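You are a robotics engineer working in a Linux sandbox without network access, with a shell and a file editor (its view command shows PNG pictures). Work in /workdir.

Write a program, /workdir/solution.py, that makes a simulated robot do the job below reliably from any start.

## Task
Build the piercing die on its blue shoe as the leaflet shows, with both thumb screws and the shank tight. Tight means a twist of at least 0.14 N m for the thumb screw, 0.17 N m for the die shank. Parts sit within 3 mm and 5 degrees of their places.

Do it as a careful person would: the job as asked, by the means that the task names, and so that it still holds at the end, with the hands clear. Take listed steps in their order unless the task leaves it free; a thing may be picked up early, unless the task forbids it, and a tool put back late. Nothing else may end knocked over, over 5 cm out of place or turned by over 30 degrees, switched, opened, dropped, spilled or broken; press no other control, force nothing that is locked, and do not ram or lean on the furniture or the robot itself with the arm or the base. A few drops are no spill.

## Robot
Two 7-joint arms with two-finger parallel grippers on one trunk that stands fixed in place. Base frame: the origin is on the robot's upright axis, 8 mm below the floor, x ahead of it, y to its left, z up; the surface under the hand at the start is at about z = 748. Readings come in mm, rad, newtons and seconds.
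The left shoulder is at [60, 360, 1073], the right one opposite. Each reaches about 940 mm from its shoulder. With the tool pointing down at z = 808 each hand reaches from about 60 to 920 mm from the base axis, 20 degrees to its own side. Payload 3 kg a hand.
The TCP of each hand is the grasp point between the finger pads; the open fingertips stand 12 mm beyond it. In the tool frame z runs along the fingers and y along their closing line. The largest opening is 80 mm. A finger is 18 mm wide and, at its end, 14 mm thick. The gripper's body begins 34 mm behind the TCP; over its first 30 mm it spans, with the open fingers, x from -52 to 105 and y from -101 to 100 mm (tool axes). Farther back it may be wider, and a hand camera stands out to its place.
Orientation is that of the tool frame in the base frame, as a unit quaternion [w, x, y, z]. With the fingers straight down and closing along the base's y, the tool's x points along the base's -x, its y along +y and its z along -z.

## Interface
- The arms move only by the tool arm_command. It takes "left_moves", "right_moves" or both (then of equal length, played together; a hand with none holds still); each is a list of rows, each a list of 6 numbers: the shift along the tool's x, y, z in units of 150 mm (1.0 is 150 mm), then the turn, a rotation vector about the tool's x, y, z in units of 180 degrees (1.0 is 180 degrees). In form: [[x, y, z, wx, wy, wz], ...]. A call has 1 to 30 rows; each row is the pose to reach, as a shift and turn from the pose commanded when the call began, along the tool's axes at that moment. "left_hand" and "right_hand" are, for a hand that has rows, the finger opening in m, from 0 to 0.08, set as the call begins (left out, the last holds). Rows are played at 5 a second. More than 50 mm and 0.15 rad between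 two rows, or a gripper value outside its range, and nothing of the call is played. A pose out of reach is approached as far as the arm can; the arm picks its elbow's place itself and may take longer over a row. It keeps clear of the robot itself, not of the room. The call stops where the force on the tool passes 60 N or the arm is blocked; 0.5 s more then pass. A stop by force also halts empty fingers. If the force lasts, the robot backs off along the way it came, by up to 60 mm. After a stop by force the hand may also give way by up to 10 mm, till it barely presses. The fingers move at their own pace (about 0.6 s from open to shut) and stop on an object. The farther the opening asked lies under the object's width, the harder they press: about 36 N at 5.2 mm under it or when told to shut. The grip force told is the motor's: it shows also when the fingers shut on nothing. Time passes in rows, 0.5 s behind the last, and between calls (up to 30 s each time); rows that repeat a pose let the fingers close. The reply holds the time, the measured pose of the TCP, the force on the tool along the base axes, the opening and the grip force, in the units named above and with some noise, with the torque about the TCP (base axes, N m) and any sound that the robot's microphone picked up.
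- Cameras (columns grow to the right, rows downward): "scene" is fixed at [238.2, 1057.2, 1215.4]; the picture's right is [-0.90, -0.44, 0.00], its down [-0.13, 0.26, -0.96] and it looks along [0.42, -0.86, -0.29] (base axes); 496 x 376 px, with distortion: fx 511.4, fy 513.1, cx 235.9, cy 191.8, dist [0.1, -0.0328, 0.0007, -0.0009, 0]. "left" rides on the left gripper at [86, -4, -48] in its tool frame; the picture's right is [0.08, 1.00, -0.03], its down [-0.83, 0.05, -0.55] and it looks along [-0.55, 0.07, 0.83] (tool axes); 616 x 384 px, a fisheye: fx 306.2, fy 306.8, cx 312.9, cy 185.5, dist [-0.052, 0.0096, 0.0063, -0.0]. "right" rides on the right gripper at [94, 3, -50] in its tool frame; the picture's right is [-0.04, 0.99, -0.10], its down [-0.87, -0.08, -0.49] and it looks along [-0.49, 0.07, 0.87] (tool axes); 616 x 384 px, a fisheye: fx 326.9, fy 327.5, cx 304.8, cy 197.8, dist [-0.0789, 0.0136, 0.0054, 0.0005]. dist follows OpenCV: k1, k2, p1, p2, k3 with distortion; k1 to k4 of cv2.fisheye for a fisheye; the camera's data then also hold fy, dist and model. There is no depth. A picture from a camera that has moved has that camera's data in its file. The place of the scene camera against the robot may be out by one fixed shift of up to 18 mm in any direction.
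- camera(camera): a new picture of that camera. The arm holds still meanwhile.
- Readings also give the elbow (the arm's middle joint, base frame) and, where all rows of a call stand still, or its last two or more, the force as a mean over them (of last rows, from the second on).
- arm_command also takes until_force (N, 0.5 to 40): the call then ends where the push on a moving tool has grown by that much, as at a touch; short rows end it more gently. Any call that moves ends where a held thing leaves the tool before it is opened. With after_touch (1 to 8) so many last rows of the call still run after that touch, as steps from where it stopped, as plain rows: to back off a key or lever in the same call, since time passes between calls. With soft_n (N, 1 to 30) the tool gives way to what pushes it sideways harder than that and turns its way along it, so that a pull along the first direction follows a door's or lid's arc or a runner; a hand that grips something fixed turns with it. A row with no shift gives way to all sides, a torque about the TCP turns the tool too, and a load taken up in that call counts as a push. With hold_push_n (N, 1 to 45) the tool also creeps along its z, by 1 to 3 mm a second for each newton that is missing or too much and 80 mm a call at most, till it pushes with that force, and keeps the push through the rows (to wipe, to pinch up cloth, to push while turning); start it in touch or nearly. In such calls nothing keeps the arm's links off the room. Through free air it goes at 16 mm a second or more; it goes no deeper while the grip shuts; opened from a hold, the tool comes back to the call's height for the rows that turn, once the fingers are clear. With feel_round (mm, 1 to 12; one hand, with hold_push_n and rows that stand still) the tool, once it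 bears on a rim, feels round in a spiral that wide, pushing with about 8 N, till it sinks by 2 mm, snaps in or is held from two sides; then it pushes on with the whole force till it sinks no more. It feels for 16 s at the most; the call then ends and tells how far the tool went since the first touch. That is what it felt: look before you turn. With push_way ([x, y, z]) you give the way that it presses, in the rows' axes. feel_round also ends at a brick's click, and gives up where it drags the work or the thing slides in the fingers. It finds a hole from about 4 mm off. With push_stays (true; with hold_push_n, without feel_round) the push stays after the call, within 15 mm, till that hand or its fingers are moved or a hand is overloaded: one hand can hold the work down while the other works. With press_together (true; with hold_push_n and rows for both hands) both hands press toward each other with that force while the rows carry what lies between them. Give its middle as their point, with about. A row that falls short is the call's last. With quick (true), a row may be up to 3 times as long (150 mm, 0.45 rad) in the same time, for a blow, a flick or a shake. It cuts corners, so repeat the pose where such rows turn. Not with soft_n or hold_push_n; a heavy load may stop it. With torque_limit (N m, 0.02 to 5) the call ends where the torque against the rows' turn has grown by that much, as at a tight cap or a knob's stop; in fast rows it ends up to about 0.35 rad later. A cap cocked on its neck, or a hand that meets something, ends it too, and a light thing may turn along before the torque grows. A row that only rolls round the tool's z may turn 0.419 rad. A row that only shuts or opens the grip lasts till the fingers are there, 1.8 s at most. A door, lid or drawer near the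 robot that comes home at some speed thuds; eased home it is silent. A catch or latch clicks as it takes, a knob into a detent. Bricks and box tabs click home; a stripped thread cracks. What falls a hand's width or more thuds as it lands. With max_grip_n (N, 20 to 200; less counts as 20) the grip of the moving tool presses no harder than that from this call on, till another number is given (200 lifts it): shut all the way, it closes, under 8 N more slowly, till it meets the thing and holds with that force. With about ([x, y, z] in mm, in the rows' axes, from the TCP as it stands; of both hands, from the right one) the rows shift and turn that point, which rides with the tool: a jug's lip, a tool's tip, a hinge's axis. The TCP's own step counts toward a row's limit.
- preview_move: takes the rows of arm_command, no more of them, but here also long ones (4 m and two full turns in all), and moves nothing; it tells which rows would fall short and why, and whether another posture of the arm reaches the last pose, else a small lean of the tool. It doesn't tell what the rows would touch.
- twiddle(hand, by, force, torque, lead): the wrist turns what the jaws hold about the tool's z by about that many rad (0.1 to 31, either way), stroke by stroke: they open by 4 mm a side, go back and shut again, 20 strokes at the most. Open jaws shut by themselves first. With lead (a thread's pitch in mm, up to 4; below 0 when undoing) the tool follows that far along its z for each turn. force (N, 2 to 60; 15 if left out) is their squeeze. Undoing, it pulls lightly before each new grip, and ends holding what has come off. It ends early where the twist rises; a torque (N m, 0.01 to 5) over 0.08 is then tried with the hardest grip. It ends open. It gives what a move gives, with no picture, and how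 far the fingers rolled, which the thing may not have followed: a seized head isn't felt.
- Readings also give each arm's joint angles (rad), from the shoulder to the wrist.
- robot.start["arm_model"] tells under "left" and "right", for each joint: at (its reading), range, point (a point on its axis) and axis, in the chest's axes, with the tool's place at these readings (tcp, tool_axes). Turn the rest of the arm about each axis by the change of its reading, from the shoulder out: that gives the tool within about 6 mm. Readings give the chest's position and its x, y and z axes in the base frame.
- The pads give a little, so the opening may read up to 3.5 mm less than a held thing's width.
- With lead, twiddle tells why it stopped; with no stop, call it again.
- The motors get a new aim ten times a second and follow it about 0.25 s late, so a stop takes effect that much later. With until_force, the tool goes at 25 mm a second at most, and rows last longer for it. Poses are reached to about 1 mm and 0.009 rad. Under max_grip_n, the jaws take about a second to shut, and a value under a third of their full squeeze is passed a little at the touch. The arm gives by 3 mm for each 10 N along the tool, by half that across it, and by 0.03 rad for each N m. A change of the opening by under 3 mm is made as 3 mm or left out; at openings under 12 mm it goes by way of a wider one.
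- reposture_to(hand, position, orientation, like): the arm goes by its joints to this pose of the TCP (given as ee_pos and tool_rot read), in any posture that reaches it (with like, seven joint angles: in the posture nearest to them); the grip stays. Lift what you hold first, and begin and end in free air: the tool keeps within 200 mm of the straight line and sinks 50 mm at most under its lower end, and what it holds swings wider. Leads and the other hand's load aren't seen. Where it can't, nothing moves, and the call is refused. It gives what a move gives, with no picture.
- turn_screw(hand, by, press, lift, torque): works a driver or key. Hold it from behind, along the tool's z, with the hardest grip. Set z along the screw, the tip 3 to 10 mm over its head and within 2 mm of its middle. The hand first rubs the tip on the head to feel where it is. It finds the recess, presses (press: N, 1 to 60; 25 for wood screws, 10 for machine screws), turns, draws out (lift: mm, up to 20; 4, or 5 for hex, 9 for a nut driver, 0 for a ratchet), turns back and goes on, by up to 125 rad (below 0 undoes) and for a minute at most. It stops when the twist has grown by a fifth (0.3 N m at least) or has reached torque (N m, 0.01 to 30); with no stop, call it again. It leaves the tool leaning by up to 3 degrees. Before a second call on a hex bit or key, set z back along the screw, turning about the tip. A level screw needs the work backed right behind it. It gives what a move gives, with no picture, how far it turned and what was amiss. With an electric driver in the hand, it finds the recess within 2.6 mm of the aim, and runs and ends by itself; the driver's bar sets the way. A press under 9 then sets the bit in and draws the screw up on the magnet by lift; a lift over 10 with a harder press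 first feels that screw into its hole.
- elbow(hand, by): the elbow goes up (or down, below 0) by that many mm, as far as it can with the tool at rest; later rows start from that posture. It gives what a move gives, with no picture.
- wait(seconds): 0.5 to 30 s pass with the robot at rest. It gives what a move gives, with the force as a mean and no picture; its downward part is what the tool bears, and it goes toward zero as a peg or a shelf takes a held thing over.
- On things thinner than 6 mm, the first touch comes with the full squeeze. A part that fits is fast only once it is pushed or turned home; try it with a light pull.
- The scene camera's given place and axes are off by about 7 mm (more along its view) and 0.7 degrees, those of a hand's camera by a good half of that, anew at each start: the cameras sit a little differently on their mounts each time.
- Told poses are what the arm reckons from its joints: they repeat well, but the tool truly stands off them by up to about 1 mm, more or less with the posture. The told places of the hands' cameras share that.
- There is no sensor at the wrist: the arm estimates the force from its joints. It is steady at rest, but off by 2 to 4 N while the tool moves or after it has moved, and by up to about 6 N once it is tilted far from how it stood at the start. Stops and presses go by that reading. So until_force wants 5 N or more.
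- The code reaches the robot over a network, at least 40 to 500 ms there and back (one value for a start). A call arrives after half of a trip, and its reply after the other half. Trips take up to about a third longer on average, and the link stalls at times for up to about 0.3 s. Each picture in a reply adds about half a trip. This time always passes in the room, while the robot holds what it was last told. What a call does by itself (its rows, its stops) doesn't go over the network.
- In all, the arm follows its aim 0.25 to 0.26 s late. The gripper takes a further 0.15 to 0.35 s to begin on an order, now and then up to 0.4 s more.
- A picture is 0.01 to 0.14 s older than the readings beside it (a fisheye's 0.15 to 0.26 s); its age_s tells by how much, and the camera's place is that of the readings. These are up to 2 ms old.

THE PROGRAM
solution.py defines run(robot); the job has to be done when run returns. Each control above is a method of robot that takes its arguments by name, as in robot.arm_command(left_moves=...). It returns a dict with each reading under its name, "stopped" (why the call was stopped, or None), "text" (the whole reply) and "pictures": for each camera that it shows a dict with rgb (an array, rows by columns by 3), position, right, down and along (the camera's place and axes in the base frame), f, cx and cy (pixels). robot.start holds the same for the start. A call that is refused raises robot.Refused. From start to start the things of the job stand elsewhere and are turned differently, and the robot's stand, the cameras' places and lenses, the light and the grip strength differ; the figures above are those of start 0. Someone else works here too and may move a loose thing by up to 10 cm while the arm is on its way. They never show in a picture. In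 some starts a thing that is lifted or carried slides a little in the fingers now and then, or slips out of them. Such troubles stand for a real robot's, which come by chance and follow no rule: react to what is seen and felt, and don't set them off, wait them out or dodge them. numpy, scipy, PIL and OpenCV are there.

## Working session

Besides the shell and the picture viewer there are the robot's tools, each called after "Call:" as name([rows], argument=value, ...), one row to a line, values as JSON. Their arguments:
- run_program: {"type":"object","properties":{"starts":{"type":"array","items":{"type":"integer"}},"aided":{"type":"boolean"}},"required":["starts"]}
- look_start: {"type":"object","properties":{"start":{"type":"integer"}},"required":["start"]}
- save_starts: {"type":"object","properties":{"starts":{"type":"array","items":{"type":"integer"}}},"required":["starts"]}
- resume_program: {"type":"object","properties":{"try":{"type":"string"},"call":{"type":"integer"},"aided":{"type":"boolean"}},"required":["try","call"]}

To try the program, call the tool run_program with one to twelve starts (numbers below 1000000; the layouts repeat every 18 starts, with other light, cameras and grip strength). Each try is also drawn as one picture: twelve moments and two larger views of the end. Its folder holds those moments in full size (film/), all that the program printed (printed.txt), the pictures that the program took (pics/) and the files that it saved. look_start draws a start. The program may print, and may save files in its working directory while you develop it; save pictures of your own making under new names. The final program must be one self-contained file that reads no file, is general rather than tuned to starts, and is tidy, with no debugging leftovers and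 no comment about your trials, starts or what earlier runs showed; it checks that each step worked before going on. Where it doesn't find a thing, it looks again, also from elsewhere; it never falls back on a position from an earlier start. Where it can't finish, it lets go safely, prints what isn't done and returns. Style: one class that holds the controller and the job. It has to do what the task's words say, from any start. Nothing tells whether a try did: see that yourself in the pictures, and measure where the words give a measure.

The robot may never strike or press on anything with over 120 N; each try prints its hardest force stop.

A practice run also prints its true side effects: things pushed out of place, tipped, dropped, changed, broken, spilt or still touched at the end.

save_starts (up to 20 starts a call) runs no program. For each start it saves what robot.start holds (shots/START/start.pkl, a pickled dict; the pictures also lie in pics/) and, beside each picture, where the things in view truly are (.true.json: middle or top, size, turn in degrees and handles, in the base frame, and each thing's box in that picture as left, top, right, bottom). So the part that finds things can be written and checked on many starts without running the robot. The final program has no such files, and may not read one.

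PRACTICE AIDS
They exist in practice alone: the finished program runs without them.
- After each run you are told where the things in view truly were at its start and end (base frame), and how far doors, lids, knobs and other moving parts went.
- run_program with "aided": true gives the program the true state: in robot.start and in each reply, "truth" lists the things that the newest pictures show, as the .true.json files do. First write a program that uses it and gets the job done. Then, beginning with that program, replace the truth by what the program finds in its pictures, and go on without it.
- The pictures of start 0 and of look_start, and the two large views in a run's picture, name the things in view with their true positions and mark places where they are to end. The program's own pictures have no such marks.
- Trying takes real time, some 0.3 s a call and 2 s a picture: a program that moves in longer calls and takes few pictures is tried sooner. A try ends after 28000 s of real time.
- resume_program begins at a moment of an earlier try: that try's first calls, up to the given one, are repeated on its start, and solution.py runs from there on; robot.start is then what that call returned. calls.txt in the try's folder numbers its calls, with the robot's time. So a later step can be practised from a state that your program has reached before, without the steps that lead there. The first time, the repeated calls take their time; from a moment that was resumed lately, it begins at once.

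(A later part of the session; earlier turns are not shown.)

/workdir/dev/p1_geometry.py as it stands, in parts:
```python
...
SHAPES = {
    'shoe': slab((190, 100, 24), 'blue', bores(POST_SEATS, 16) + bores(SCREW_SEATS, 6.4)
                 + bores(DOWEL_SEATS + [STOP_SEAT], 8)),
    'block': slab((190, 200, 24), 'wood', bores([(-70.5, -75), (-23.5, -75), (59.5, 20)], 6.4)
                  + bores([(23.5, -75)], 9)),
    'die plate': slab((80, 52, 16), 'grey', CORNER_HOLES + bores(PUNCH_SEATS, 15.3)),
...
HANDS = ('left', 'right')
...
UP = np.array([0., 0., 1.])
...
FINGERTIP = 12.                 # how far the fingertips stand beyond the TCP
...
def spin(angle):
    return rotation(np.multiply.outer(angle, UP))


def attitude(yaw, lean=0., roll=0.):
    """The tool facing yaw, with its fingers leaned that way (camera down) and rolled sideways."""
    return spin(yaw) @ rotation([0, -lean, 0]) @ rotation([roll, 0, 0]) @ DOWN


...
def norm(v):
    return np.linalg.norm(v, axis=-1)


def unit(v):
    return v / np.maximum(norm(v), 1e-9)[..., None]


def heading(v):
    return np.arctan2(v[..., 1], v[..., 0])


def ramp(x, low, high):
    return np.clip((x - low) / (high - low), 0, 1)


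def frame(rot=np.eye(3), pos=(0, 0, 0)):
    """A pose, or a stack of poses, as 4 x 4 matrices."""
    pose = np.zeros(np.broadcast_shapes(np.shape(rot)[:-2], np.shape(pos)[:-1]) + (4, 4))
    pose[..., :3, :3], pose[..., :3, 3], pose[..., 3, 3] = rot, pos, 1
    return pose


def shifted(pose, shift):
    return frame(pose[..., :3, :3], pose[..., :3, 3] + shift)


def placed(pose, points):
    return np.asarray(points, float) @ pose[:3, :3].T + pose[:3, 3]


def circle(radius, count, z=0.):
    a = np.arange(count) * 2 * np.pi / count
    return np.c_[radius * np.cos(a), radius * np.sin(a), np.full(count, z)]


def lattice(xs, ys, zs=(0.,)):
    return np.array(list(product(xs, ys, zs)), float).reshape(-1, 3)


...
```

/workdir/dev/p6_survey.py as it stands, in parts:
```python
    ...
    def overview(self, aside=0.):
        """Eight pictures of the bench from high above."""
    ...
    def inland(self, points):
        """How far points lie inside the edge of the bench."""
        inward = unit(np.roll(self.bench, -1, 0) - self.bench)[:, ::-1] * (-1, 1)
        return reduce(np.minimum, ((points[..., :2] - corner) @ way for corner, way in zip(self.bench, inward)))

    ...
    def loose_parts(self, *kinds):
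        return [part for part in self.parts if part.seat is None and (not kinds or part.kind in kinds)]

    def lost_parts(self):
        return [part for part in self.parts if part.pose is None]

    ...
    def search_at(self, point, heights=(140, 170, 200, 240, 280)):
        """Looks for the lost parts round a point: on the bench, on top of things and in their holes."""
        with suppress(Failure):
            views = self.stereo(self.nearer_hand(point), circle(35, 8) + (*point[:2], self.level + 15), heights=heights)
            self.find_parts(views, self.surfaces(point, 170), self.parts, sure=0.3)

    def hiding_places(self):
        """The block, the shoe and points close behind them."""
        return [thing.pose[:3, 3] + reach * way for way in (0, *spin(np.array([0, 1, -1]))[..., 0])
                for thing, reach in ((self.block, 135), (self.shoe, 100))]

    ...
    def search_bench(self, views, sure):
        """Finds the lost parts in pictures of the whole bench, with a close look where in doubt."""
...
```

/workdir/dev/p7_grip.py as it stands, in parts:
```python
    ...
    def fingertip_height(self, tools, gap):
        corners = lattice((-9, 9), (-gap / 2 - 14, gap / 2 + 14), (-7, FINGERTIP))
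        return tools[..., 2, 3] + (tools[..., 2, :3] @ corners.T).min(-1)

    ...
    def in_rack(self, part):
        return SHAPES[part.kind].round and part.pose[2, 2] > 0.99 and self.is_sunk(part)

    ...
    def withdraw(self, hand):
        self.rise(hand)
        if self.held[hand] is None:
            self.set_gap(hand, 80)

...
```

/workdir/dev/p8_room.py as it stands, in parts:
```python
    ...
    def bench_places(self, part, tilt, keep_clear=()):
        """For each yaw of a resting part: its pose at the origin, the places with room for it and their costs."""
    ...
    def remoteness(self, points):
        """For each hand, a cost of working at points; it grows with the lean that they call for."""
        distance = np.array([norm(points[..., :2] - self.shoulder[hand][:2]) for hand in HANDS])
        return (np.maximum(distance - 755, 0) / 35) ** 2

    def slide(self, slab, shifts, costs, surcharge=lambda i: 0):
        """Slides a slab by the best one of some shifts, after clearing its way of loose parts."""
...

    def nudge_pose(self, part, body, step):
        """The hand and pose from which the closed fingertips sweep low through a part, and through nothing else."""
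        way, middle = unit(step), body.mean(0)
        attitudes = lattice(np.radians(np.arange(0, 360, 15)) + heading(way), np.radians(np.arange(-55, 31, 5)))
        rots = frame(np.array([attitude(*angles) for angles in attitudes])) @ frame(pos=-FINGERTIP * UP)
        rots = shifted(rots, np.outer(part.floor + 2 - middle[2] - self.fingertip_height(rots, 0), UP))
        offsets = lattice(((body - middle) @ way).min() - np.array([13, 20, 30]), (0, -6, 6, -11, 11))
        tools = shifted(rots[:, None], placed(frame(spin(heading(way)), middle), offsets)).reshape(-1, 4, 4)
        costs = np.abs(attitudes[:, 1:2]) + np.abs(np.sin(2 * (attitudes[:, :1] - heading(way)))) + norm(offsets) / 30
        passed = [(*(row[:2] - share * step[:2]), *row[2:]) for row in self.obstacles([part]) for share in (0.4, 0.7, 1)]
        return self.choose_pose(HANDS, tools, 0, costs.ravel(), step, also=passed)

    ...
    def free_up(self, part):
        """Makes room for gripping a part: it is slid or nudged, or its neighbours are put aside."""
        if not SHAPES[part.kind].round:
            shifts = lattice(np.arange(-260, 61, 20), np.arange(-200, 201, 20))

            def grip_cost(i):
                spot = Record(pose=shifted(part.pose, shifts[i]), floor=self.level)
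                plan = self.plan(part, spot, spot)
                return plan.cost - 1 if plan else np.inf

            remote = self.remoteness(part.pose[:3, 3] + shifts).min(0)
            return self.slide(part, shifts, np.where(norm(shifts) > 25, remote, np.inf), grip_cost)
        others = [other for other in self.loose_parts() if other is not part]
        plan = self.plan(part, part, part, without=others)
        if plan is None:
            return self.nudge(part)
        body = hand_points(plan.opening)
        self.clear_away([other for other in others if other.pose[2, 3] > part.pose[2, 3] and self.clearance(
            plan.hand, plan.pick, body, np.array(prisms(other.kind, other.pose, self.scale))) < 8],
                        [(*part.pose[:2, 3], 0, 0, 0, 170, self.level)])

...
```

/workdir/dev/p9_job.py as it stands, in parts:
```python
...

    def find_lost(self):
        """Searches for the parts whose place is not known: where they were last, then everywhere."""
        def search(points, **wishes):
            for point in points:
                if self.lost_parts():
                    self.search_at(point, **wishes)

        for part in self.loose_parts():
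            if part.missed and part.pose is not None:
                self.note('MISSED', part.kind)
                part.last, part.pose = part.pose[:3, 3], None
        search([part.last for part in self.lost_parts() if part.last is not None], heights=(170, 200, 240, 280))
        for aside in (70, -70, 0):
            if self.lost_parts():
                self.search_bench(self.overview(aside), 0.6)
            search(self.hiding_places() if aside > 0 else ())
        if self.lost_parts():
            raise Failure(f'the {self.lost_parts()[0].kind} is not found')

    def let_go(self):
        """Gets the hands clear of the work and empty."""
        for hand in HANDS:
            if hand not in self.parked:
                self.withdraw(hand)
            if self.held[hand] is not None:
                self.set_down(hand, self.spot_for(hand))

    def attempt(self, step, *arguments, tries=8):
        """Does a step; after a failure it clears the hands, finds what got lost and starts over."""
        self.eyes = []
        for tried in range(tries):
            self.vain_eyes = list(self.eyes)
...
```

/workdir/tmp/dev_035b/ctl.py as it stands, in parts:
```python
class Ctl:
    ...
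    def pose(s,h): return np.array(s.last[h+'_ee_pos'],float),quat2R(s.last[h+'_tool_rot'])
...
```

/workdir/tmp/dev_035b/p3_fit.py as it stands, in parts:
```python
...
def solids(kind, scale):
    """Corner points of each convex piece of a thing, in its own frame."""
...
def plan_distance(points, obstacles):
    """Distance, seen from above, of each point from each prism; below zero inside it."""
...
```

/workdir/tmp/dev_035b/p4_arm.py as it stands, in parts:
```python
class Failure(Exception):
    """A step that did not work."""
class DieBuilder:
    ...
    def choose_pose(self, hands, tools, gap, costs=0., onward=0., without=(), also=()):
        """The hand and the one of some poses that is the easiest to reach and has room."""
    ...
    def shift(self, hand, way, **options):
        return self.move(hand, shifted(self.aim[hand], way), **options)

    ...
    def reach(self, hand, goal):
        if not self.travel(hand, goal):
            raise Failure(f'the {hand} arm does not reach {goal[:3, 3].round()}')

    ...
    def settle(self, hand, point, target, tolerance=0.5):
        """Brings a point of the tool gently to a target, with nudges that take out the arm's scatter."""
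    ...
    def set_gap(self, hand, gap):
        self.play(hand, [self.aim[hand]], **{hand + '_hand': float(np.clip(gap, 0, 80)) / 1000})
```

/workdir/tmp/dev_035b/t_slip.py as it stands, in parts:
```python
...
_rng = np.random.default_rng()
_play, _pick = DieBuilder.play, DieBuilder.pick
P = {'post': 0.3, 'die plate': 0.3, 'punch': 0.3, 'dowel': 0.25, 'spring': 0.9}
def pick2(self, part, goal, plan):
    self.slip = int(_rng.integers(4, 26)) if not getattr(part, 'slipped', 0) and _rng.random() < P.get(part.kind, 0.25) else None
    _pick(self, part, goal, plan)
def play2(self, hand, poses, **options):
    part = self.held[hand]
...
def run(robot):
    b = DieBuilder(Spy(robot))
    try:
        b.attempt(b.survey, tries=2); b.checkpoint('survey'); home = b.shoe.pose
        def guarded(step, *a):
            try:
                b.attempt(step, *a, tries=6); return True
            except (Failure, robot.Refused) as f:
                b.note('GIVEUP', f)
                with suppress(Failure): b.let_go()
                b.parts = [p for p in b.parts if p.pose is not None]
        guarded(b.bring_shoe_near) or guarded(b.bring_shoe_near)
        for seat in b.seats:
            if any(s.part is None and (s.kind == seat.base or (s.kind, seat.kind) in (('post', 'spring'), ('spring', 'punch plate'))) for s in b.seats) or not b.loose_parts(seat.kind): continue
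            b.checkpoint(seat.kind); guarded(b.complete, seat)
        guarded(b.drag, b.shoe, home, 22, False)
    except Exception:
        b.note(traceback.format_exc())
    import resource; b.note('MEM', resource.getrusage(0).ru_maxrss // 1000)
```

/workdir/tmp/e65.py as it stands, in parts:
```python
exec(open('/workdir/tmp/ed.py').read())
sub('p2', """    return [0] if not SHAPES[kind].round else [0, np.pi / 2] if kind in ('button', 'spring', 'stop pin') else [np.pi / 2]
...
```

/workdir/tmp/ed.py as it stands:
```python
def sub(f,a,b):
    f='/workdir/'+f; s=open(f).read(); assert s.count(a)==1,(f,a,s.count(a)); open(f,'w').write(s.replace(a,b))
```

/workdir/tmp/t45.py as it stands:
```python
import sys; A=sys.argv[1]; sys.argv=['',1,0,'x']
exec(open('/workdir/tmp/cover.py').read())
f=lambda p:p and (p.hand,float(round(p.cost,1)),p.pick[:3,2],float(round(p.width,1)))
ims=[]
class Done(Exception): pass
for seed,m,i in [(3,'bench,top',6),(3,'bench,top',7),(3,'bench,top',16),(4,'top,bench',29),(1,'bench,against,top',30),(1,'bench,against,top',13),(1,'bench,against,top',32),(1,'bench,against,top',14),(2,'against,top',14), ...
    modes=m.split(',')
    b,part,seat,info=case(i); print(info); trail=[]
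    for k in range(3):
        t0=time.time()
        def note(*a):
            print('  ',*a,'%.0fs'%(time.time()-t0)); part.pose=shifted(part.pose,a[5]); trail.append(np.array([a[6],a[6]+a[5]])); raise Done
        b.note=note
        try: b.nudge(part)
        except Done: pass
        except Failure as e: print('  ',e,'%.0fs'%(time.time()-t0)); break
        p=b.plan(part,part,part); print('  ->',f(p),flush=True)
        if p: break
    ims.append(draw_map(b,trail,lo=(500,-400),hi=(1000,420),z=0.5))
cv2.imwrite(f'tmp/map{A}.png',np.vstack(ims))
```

```bash
cd /workdir && pkill -f t45.py; python - <<'E'
s=open('/workdir/dev/p8_room.py').read()
a=s.index('    def nudge_pose('); b=s.index("        others = [other for other in self.loose_parts() if other is not part]")
s=s[:a]+'''    def grip_cost(self, part, shift):
        """How poor the best grip on a part would be after a shift."""
        spot = Record(pose=shifted(part.pose, shift), floor=part.floor)
        plan = self.plan(part, spot, spot)
        return plan.cost if plan else np.inf

    def nudge_pose(self, part, starts, step):
        """The hand and pose from which the closed fingertips, low over one of some starts, can make a step."""
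        angles = np.radians(lattice(np.arange(0, 360, 22.5), np.arange(-30, 56, 7.5)))
        tools = frame([attitude(yaw + heading(step), lean) for yaw, lean, _ in angles]) @ frame(pos=-FINGERTIP * UP)
        tools = shifted(tools, starts[:, None] + np.outer(2 - self.fingertip_height(tools, 0), UP))
        costs = np.abs(angles[:, 1]) + np.abs(np.sin(2 * angles[:, 0])) + 0.15 * np.arange(len(starts))[:, None]
        passed = [(*row[:2] - share * step[:2], *row[2:]) for row in self.obstacles([part]) for share in (0.4, 0.7, 1)]
        return self.choose_pose(HANDS, tools.reshape(-1, 4, 4), 0, costs.ravel(), step, also=passed)

    def nudge(self, part):
        """Pushes a round part that no grip gets at toward a nearer or freer place, and finds it there."""
        body, obstacles = placed(part.pose, np.vstack(solids(part.kind, self.scale))), self.obstacles([part])
        middle, walls = np.r_[body.mean(0)[:2], part.floor], obstacles[obstacles[:, 6] > part.floor + 2]
        steps = np.vstack([circle(40, 16), circle(80, 16)]) @ spin(heading(part.pose[:3, 2])).T
        swept = np.array([body + share * steps[:, None] for share in np.linspace(0, 1, 6)])
        room = np.minimum(plan_distance(swept, walls).min(3), self.inland(swept))
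        costs = self.remoteness(middle + steps).min(0) ** 0.5 - 4 * ramp(room[-1], 0, 70).mean(1)
        free = np.flatnonzero(room.min((0, 2)) > min(room[0].min(), 20) - 6)
        for step in steps[sorted(free, key=lambda i: costs[i] + min(self.grip_cost(part, 0.8 * steps[i]), 12) / 2)]:
            behind = ((body - middle) @ unit(step)).min() - np.array([14, 24])
            starts = placed(frame(spin(heading(step)), middle), lattice(behind, (0, -6, 6, -10, 10)))
            starts = starts[plan_distance(starts, walls).min(1) > 6]
            with suppress(Failure):
                if len(starts):
                    hand, tool = self.nudge_pose(part, starts, step)
                    break
        else:
            raise Failure(f'no hand gets at the {part.kind}')
        self.note('NUDGE', part.kind, hand, middle, part.pose[:3, 2], step, tool[:3, 3], tool[:3, 2], tool[:3, 0])
        self.reach(hand, shifted(tool, 45 * UP))
        self.set_gap(hand, 0)
        self.settle(hand, np.zeros(3), tool[:3, 3])
        self.shift(hand, step, step=3, until_force=10)
        part.last, part.pose = middle + step, None
        self.withdraw(hand)
        self.find_lost()

    def free_up(self, part):
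        """Makes room for gripping a part: it is slid or nudged, or its neighbours are put aside."""
        if not SHAPES[part.kind].round:
            shifts = lattice(np.arange(-260, 61, 20), np.arange(-200, 201, 20))
            costs = np.where(norm(shifts) > 25, self.remoteness(part.pose[:3, 3] + shifts).min(0), np.inf)
            return self.slide(part, shifts, costs, lambda i: self.grip_cost(part, shifts[i]) - 1)
'''+s[b:]
open('/workdir/dev/p8_room.py','w').write(s)
E
sed -i 's/part.pose=shifted(part.pose,a\[5\])/part.pose=shifted(part.pose,0.8*a[5])/' tmp/t45.py
(timeout 570 python tmp/t45.py 0 > tmp/o0.txt 2>&1 &); timeout 570 python tmp/t45.py 1 > tmp/o1.txt 2>&1; cat tmp/o0.txt tmp/o1.txt
```

```text
('punch', 'bench', '035_start310', array([931., -74., 751.]), 0, 277)
   no hand gets at the punch 4s
('dowel', 'bench', '029_start299', array([867.,  29., 748.]), 0, 80)
   NUDGE dowel left [863.26   9.86 743.91] [0.18 0.98 0.  ] [-43.37 -67.23   0.  ] [868.06  46.83 760.8 ] [ 0.42 -0.27 -0.87] [ 0.73 -0.47  0.5 ] 13s
  -> ('right', 13.9, array([ 0.14,  0.78, -0.61]), 7.7)
('punch', 'bench', '035_start313', array([763., -58., 738.]), 0, 57)
   NUDGE punch right [751.24 -75.56 732.29] [0.55 0.84 0.  ] [21.93 33.45  0.  ] [ 741.82 -115.91  748.82] [-0.22  0.32 -0.92] [ 0.52 -0.76 -0.38] 25s
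  -> None
   no hand gets at the punch 34s
('dowel', 'against', '035_start314', array([588., -54., 745.]), 0, 151)
   NUDGE dowel left [606.36 -63.87 741.42] [-0.88  0.48  0.  ] [-70.21  38.36   0.  ] [628.91 -94.42 758.31] [ 0.24  0.44 -0.87] [0.42 0.76 0.5 ] 20s
  -> ('right', 2.8, array([-0.,  0., -1.]), 40.9)
('punch', 'top', '029_start293', array([710., -71., 769.]), 24, 239)
   no hand gets at the punch 20s
('post', 'against', '035_start314', array([750.,  27., 749.]), 0, 66)
   NUDGE post right [725.64 -26.56 741.42] [0.41 0.91 0.  ] [32.93 72.91  0.  ] [ 698.43 -105.17  756.49] [-0.12  0.05 -0.99] [-0.9   0.41  0.13] 22s
  -> ('left', 5.4, array([-0.11, -0.24, -0.97]), 16.0)
('shank', 'bench', '029_start293', array([797.,  62., 752.]), 0, 167)
   NUDGE shank left [824.88  55.88 739.42] [-0.98  0.22  0.  ] [  6.77 -39.42   0.  ] [809.62 100.04 754.49] [ 0.13  0.02 -0.99] [0.98 0.17 0.13] 26s
  -> None
   no hand gets at the shank 29s
('spring', 'bench', '029_start297', array([842.,  25., 756.]), 0, 155)
   no hand gets at the spring 21s
('spring', 'against', '035_start311', array([795.,  38., 754.]), 0, 66)
   no hand gets at the spring 26s
('punch', 'against', '029_start305', array([ 642., -170.,  751.]), 0, 23)
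   NUDGE punch right [ 623.36 -177.79  745.14] [0.92 0.39 0.04] [ 74.19 -29.93   0.  ] [ 580.23 -175.75  761.67] [-0.    0.38 -0.92] [ 0.01 -0.92 -0.38] 14s
  -> ('right', 6.4, array([-0.53, -0.22, -0.82]), 10.5)
('shank', 'against', '029_start299', array([774.,   5., 756.]), 0, -115)
   no hand gets at the shank 19s
('post', 'against', '035_start311', array([873., 319., 748.]), 0, 168)
   NUDGE post left [929.73 306.39 740.33] [-0.98  0.21  0.  ] [39.11 -8.38  0.  ] [849.16 337.2  756.86] [ 0.21 -0.32 -0.92] [-0.5   0.78 -0.38] 10s
  -> None
   no hand gets at the post 10s
```

```bash
cd /workdir && sed -i 's/np.arange(0, 360, 22.5), np.arange(-30, 56, 7.5)/np.arange(0, 360, 15), np.arange(-55, 31, 5)/' dev/p8_room.py
(timeout 570 python tmp/t45.py 0 > tmp/o0.txt 2>&1 &); timeout 570 python tmp/t45.py 1 > tmp/o1.txt 2>&1; cat tmp/o0.txt tmp/o1.txt
```

```text
('punch', 'bench', '035_start310', array([931., -74., 751.]), 0, 277)
   no hand gets at the punch 4s
('dowel', 'bench', '029_start299', array([867.,  29., 748.]), 0, 80)
   NUDGE dowel left [863.26   9.86 743.91] [0.18 0.98 0.  ] [-43.37 -67.23   0.  ] [875.34  51.92 760.9 ] [ 0.55 -0.18 -0.82] [ 0.78 -0.25  0.57] 14s
  -> ('right', 13.9, array([ 0.14,  0.78, -0.61]), 7.7)
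('punch', 'bench', '035_start313', array([763., -58., 738.]), 0, 57)
   NUDGE punch right [751.24 -75.56 732.29] [0.55 0.84 0.  ] [21.93 33.45  0.  ] [ 741.52 -116.65  748.97] [-0.19  0.38 -0.91] [ 0.41 -0.81 -0.42] 48s
  -> None
   no hand gets at the punch 63s
('dowel', 'against', '035_start314', array([588., -54., 745.]), 0, 151)
   NUDGE dowel left [606.36 -63.87 741.42] [-0.88  0.48  0.  ] [-70.21  38.36   0.  ] [628.91 -94.42 758.31] [ 0.24  0.44 -0.87] [0.42 0.76 0.5 ] 22s
  -> ('right', 2.8, array([-0.,  0., -1.]), 40.9)
('shank', 'bench', '029_start293', array([797.,  62., 752.]), 0, 167)
   NUDGE shank left [824.88  55.88 739.42] [-0.98  0.22  0.  ] [ 32.66 -23.09   0.  ] [780.78  93.42 756.31] [-0.05 -0.5  -0.87] [-0.08 -0.86  0.5 ] 28s
  -> ('left', 7.1, array([ 0.25, -0.06, -0.97]), 24.6)
('spring', 'bench', '029_start297', array([842.,  25., 756.]), 0, 155)
   NUDGE spring left [870.48  11.79 742.54] [-0.91  0.42  0.  ] [ 13.73 -37.57   0.  ] [839.17  68.31 759.39] [ 0.24 -0.66 -0.71] [ 0.24 -0.66  0.71] 19s
  -> None
   no hand gets at the spring 21s
('spring', 'against', '035_start311', array([795.,  38., 754.]), 0, 66)
   NUDGE spring left [781.79   8.82 740.33] [0.41 0.91 0.  ] [-16.26 -36.55   0.  ] [808.86  57.47 755.07] [ 0.08 -0.04 -1.  ] [ 0.91 -0.4   0.09] 25s
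  -> ('right', 3.2, array([ 0.,  0., -1.]), 62.9)
('punch', 'against', '029_start305', array([ 642., -170.,  751.]), 0, 23)
   NUDGE punch right [ 623.36 -177.79  745.14] [0.92 0.39 0.04] [ 74.19 -29.93   0.  ] [ 579.69 -175.23  761.49] [ 0.04  0.34 -0.94] [-0.11 -0.93 -0.34] 16s
  -> ('right', 6.4, array([-0.53, -0.22, -0.82]), 10.5)
('shank', 'against', '029_start299', array([774.,   5., 756.]), 0, -115)
   no hand gets at the shank 29s
('post', 'against', '035_start311', array([873., 319., 748.]), 0, 168)
   NUDGE post left [929.73 306.39 740.33] [-0.98  0.21  0.  ] [39.11 -8.38  0.  ] [857.67 334.65 757.01] [ 0.31 -0.28 -0.91] [-0.67  0.61 -0.42] 11s
  -> None
   no hand gets at the post 10s
```

```bash
cd /workdir && python - <<'E'
exec(open('/workdir/tmp/ed.py').read())
s=open('/workdir/dev/p9_job.py').read()
a=s.index('    def find_lost('); b=s.index("    def let_go(")
s=s[:a]+'''    def find_lost(self):
        """Searches for the parts whose place is not known: where they were last, then everywhere."""
        def search(points, **wishes):
            for point in points:
                if self.lost_parts():
                    self.search_at(point, **wishes)

        def last_places():
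            return [part.last for part in self.lost_parts() if part.last is not None]

        def doubt(is_doubtful):
            known = [(part, part.pose) for part in self.loose_parts() if part.pose is not None and is_doubtful(part)]
            for part, pose in known:
                self.note('DOUBT', part.kind, part.missed)
                part.last, part.pose = pose[:3, 3], None
            search(last_places(), heights=(170, 200, 240, 280))
            return known

        doubt(lambda part: part.missed)
        struck = doubt(lambda part: not self.in_rack(part)
                       and any(norm((part.pose[:3, 3] - place)[:2]) < 70 for place in last_places()))
        for aside in (70, -70, 0):
            if self.lost_parts():
                self.search_bench(self.overview(aside), 0.6)
            search(self.hiding_places() if aside > 0 else ())
            for part, pose in struck:       # it may lie hidden under what fell on it
                part.pose = pose if part.pose is None else part.pose
        if self.lost_parts():
            raise Failure(f'the {self.lost_parts()[0].kind} is not found')

'''+s[b:]
open('/workdir/dev/p9_job.py','w').write(s)
sub('dev/t_slip.py',"P = {'post': 0.3, 'die plate': 0.3, 'punch': 0.3, 'dowel': 0.25, 'spring': 0.9}","P = {'post': 0.3, 'die plate': 0.4, 'punch': 0.7, 'dowel': 0.25, 'spring': 0.2, 'button': 0.4, 'screw': 0.3, 'stop pin': 0.4}")
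sub('dev/t_slip.py','''    _pick(self, part, goal, plan)
''','''    if part.kind == 'button' and self.slip:
        self.slip = None; part.slipped = 1; _pick(self, part, goal, plan); hand = plan.hand
        _, places, costs = next(self.bench_places(part, 0)); places = places[np.argsort(costs)[:60]]; places = places[_rng.permutation(len(places))]
        tools = frame(np.array([attitude(y, -1.05) for y in _rng.uniform(0, 6.3, 12)])[:, None], places + 45 * UP).reshape(-1, 4, 4)
        _, tool = self.choose_pose([hand], tools, 30); self.reach(hand, tool)
        self.set_gap(hand, 25); self.set_gap(hand, 25); self.note('INJECT', part.kind, 'tilted', tool[:3, 3]); self.set_gap(hand, 0); self.set_gap(hand, 0)
        return
    _pick(self, part, goal, plan)
''')
sub('dev/t_slip.py','''        for seat in b.seats:
''','''        lying = [p for p in b.loose_parts() if abs(p.pose[2, 2]) < 0.5]
        if lying and _rng.random() < 0.6:
            try: b.attempt(b.nudge, max(lying, key=lambda p: p.pose[0, 3]), tries=1)
            except Failure as f: b.note('GIVEUP', f)
        for seat in b.seats:
''')
E
./build.sh t_slip.py; awk 'length>120 && !/self.note/' dev/p[1-9]*.py; pgrep -fa python | head
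```

```text
2407 solution.py
16418 timeout 570 python tmp/t45.py 0
```

```bash
cd /workdir && kill 16418 16420; sleep 1; pgrep -fa tmp/ ; echo ok
```

```text
ok
```

Call:
run_program(starts=[318,319,320,321,322,323,324,325,326], aided=true)

```text
start 318: the simulator could not run this start; take another

start 319: the simulator could not run this start; take another

start 320: the simulator could not run this start; take another

start 321: the simulator could not run this start; take another

start 322: the simulator could not run this start; take another

start 323: the simulator could not run this start; take another

start 324: the simulator could not run this start; take another

start 325: the simulator could not run this start; take another

start 326: the simulator could not run this start; take another
```

```bash
cd /workdir; ls runs | tail -5; df -h /workdir /tmp; free -m; ps aux --sort=-rss | head -8; du -sh runs tmp
```

```text
035_start313
035_start314
035_start315
035_start316
035_start317
Filesystem      Size  Used Avail Use% Mounted on
/dev/vda        252G   15G   67G  18% /
/dev/vda        252G   15G   67G  18% /
               total        used        free      shared  buff/cache   available
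Mem:            3983         394        3408          13         475        3589
Swap:              0           0           0
USER       PID %CPU %MEM    VSZ   RSS TTY      STAT START   TIME COMMAND
root         1  0.6  0.3  68204 15416 ?        S<Ll Jan04   7:40 /process_api --firecracker-init --addr 0.0.0.0:2024 --max-ws-buffer-size 32768 --block-local-connections --log-vsock-port 5002 --control-vsock-port 5001 --listen-vsock-port 2024 --tcp-readiness-only --auth-required
agent    16625  0.0  0.1   7112  4224 ?        R    19:51   0:00 ps aux --sort=-rss
agent      450  0.0  0.0   6220  3588 ?        Ss   Jan04   0:01 bash /dev/fd/3
agent    16617  0.0  0.0   6220  3444 ?        S    19:51   0:00 bash /dev/fd/3
agent    16626  0.0  0.0   7696  3232 ?        S    19:51   0:00 head -8
agent    16618  0.0  0.0   5960  2956 ?        S    19:51   0:00 bash /dev/fd/3
13G	runs
102M	tmp
```

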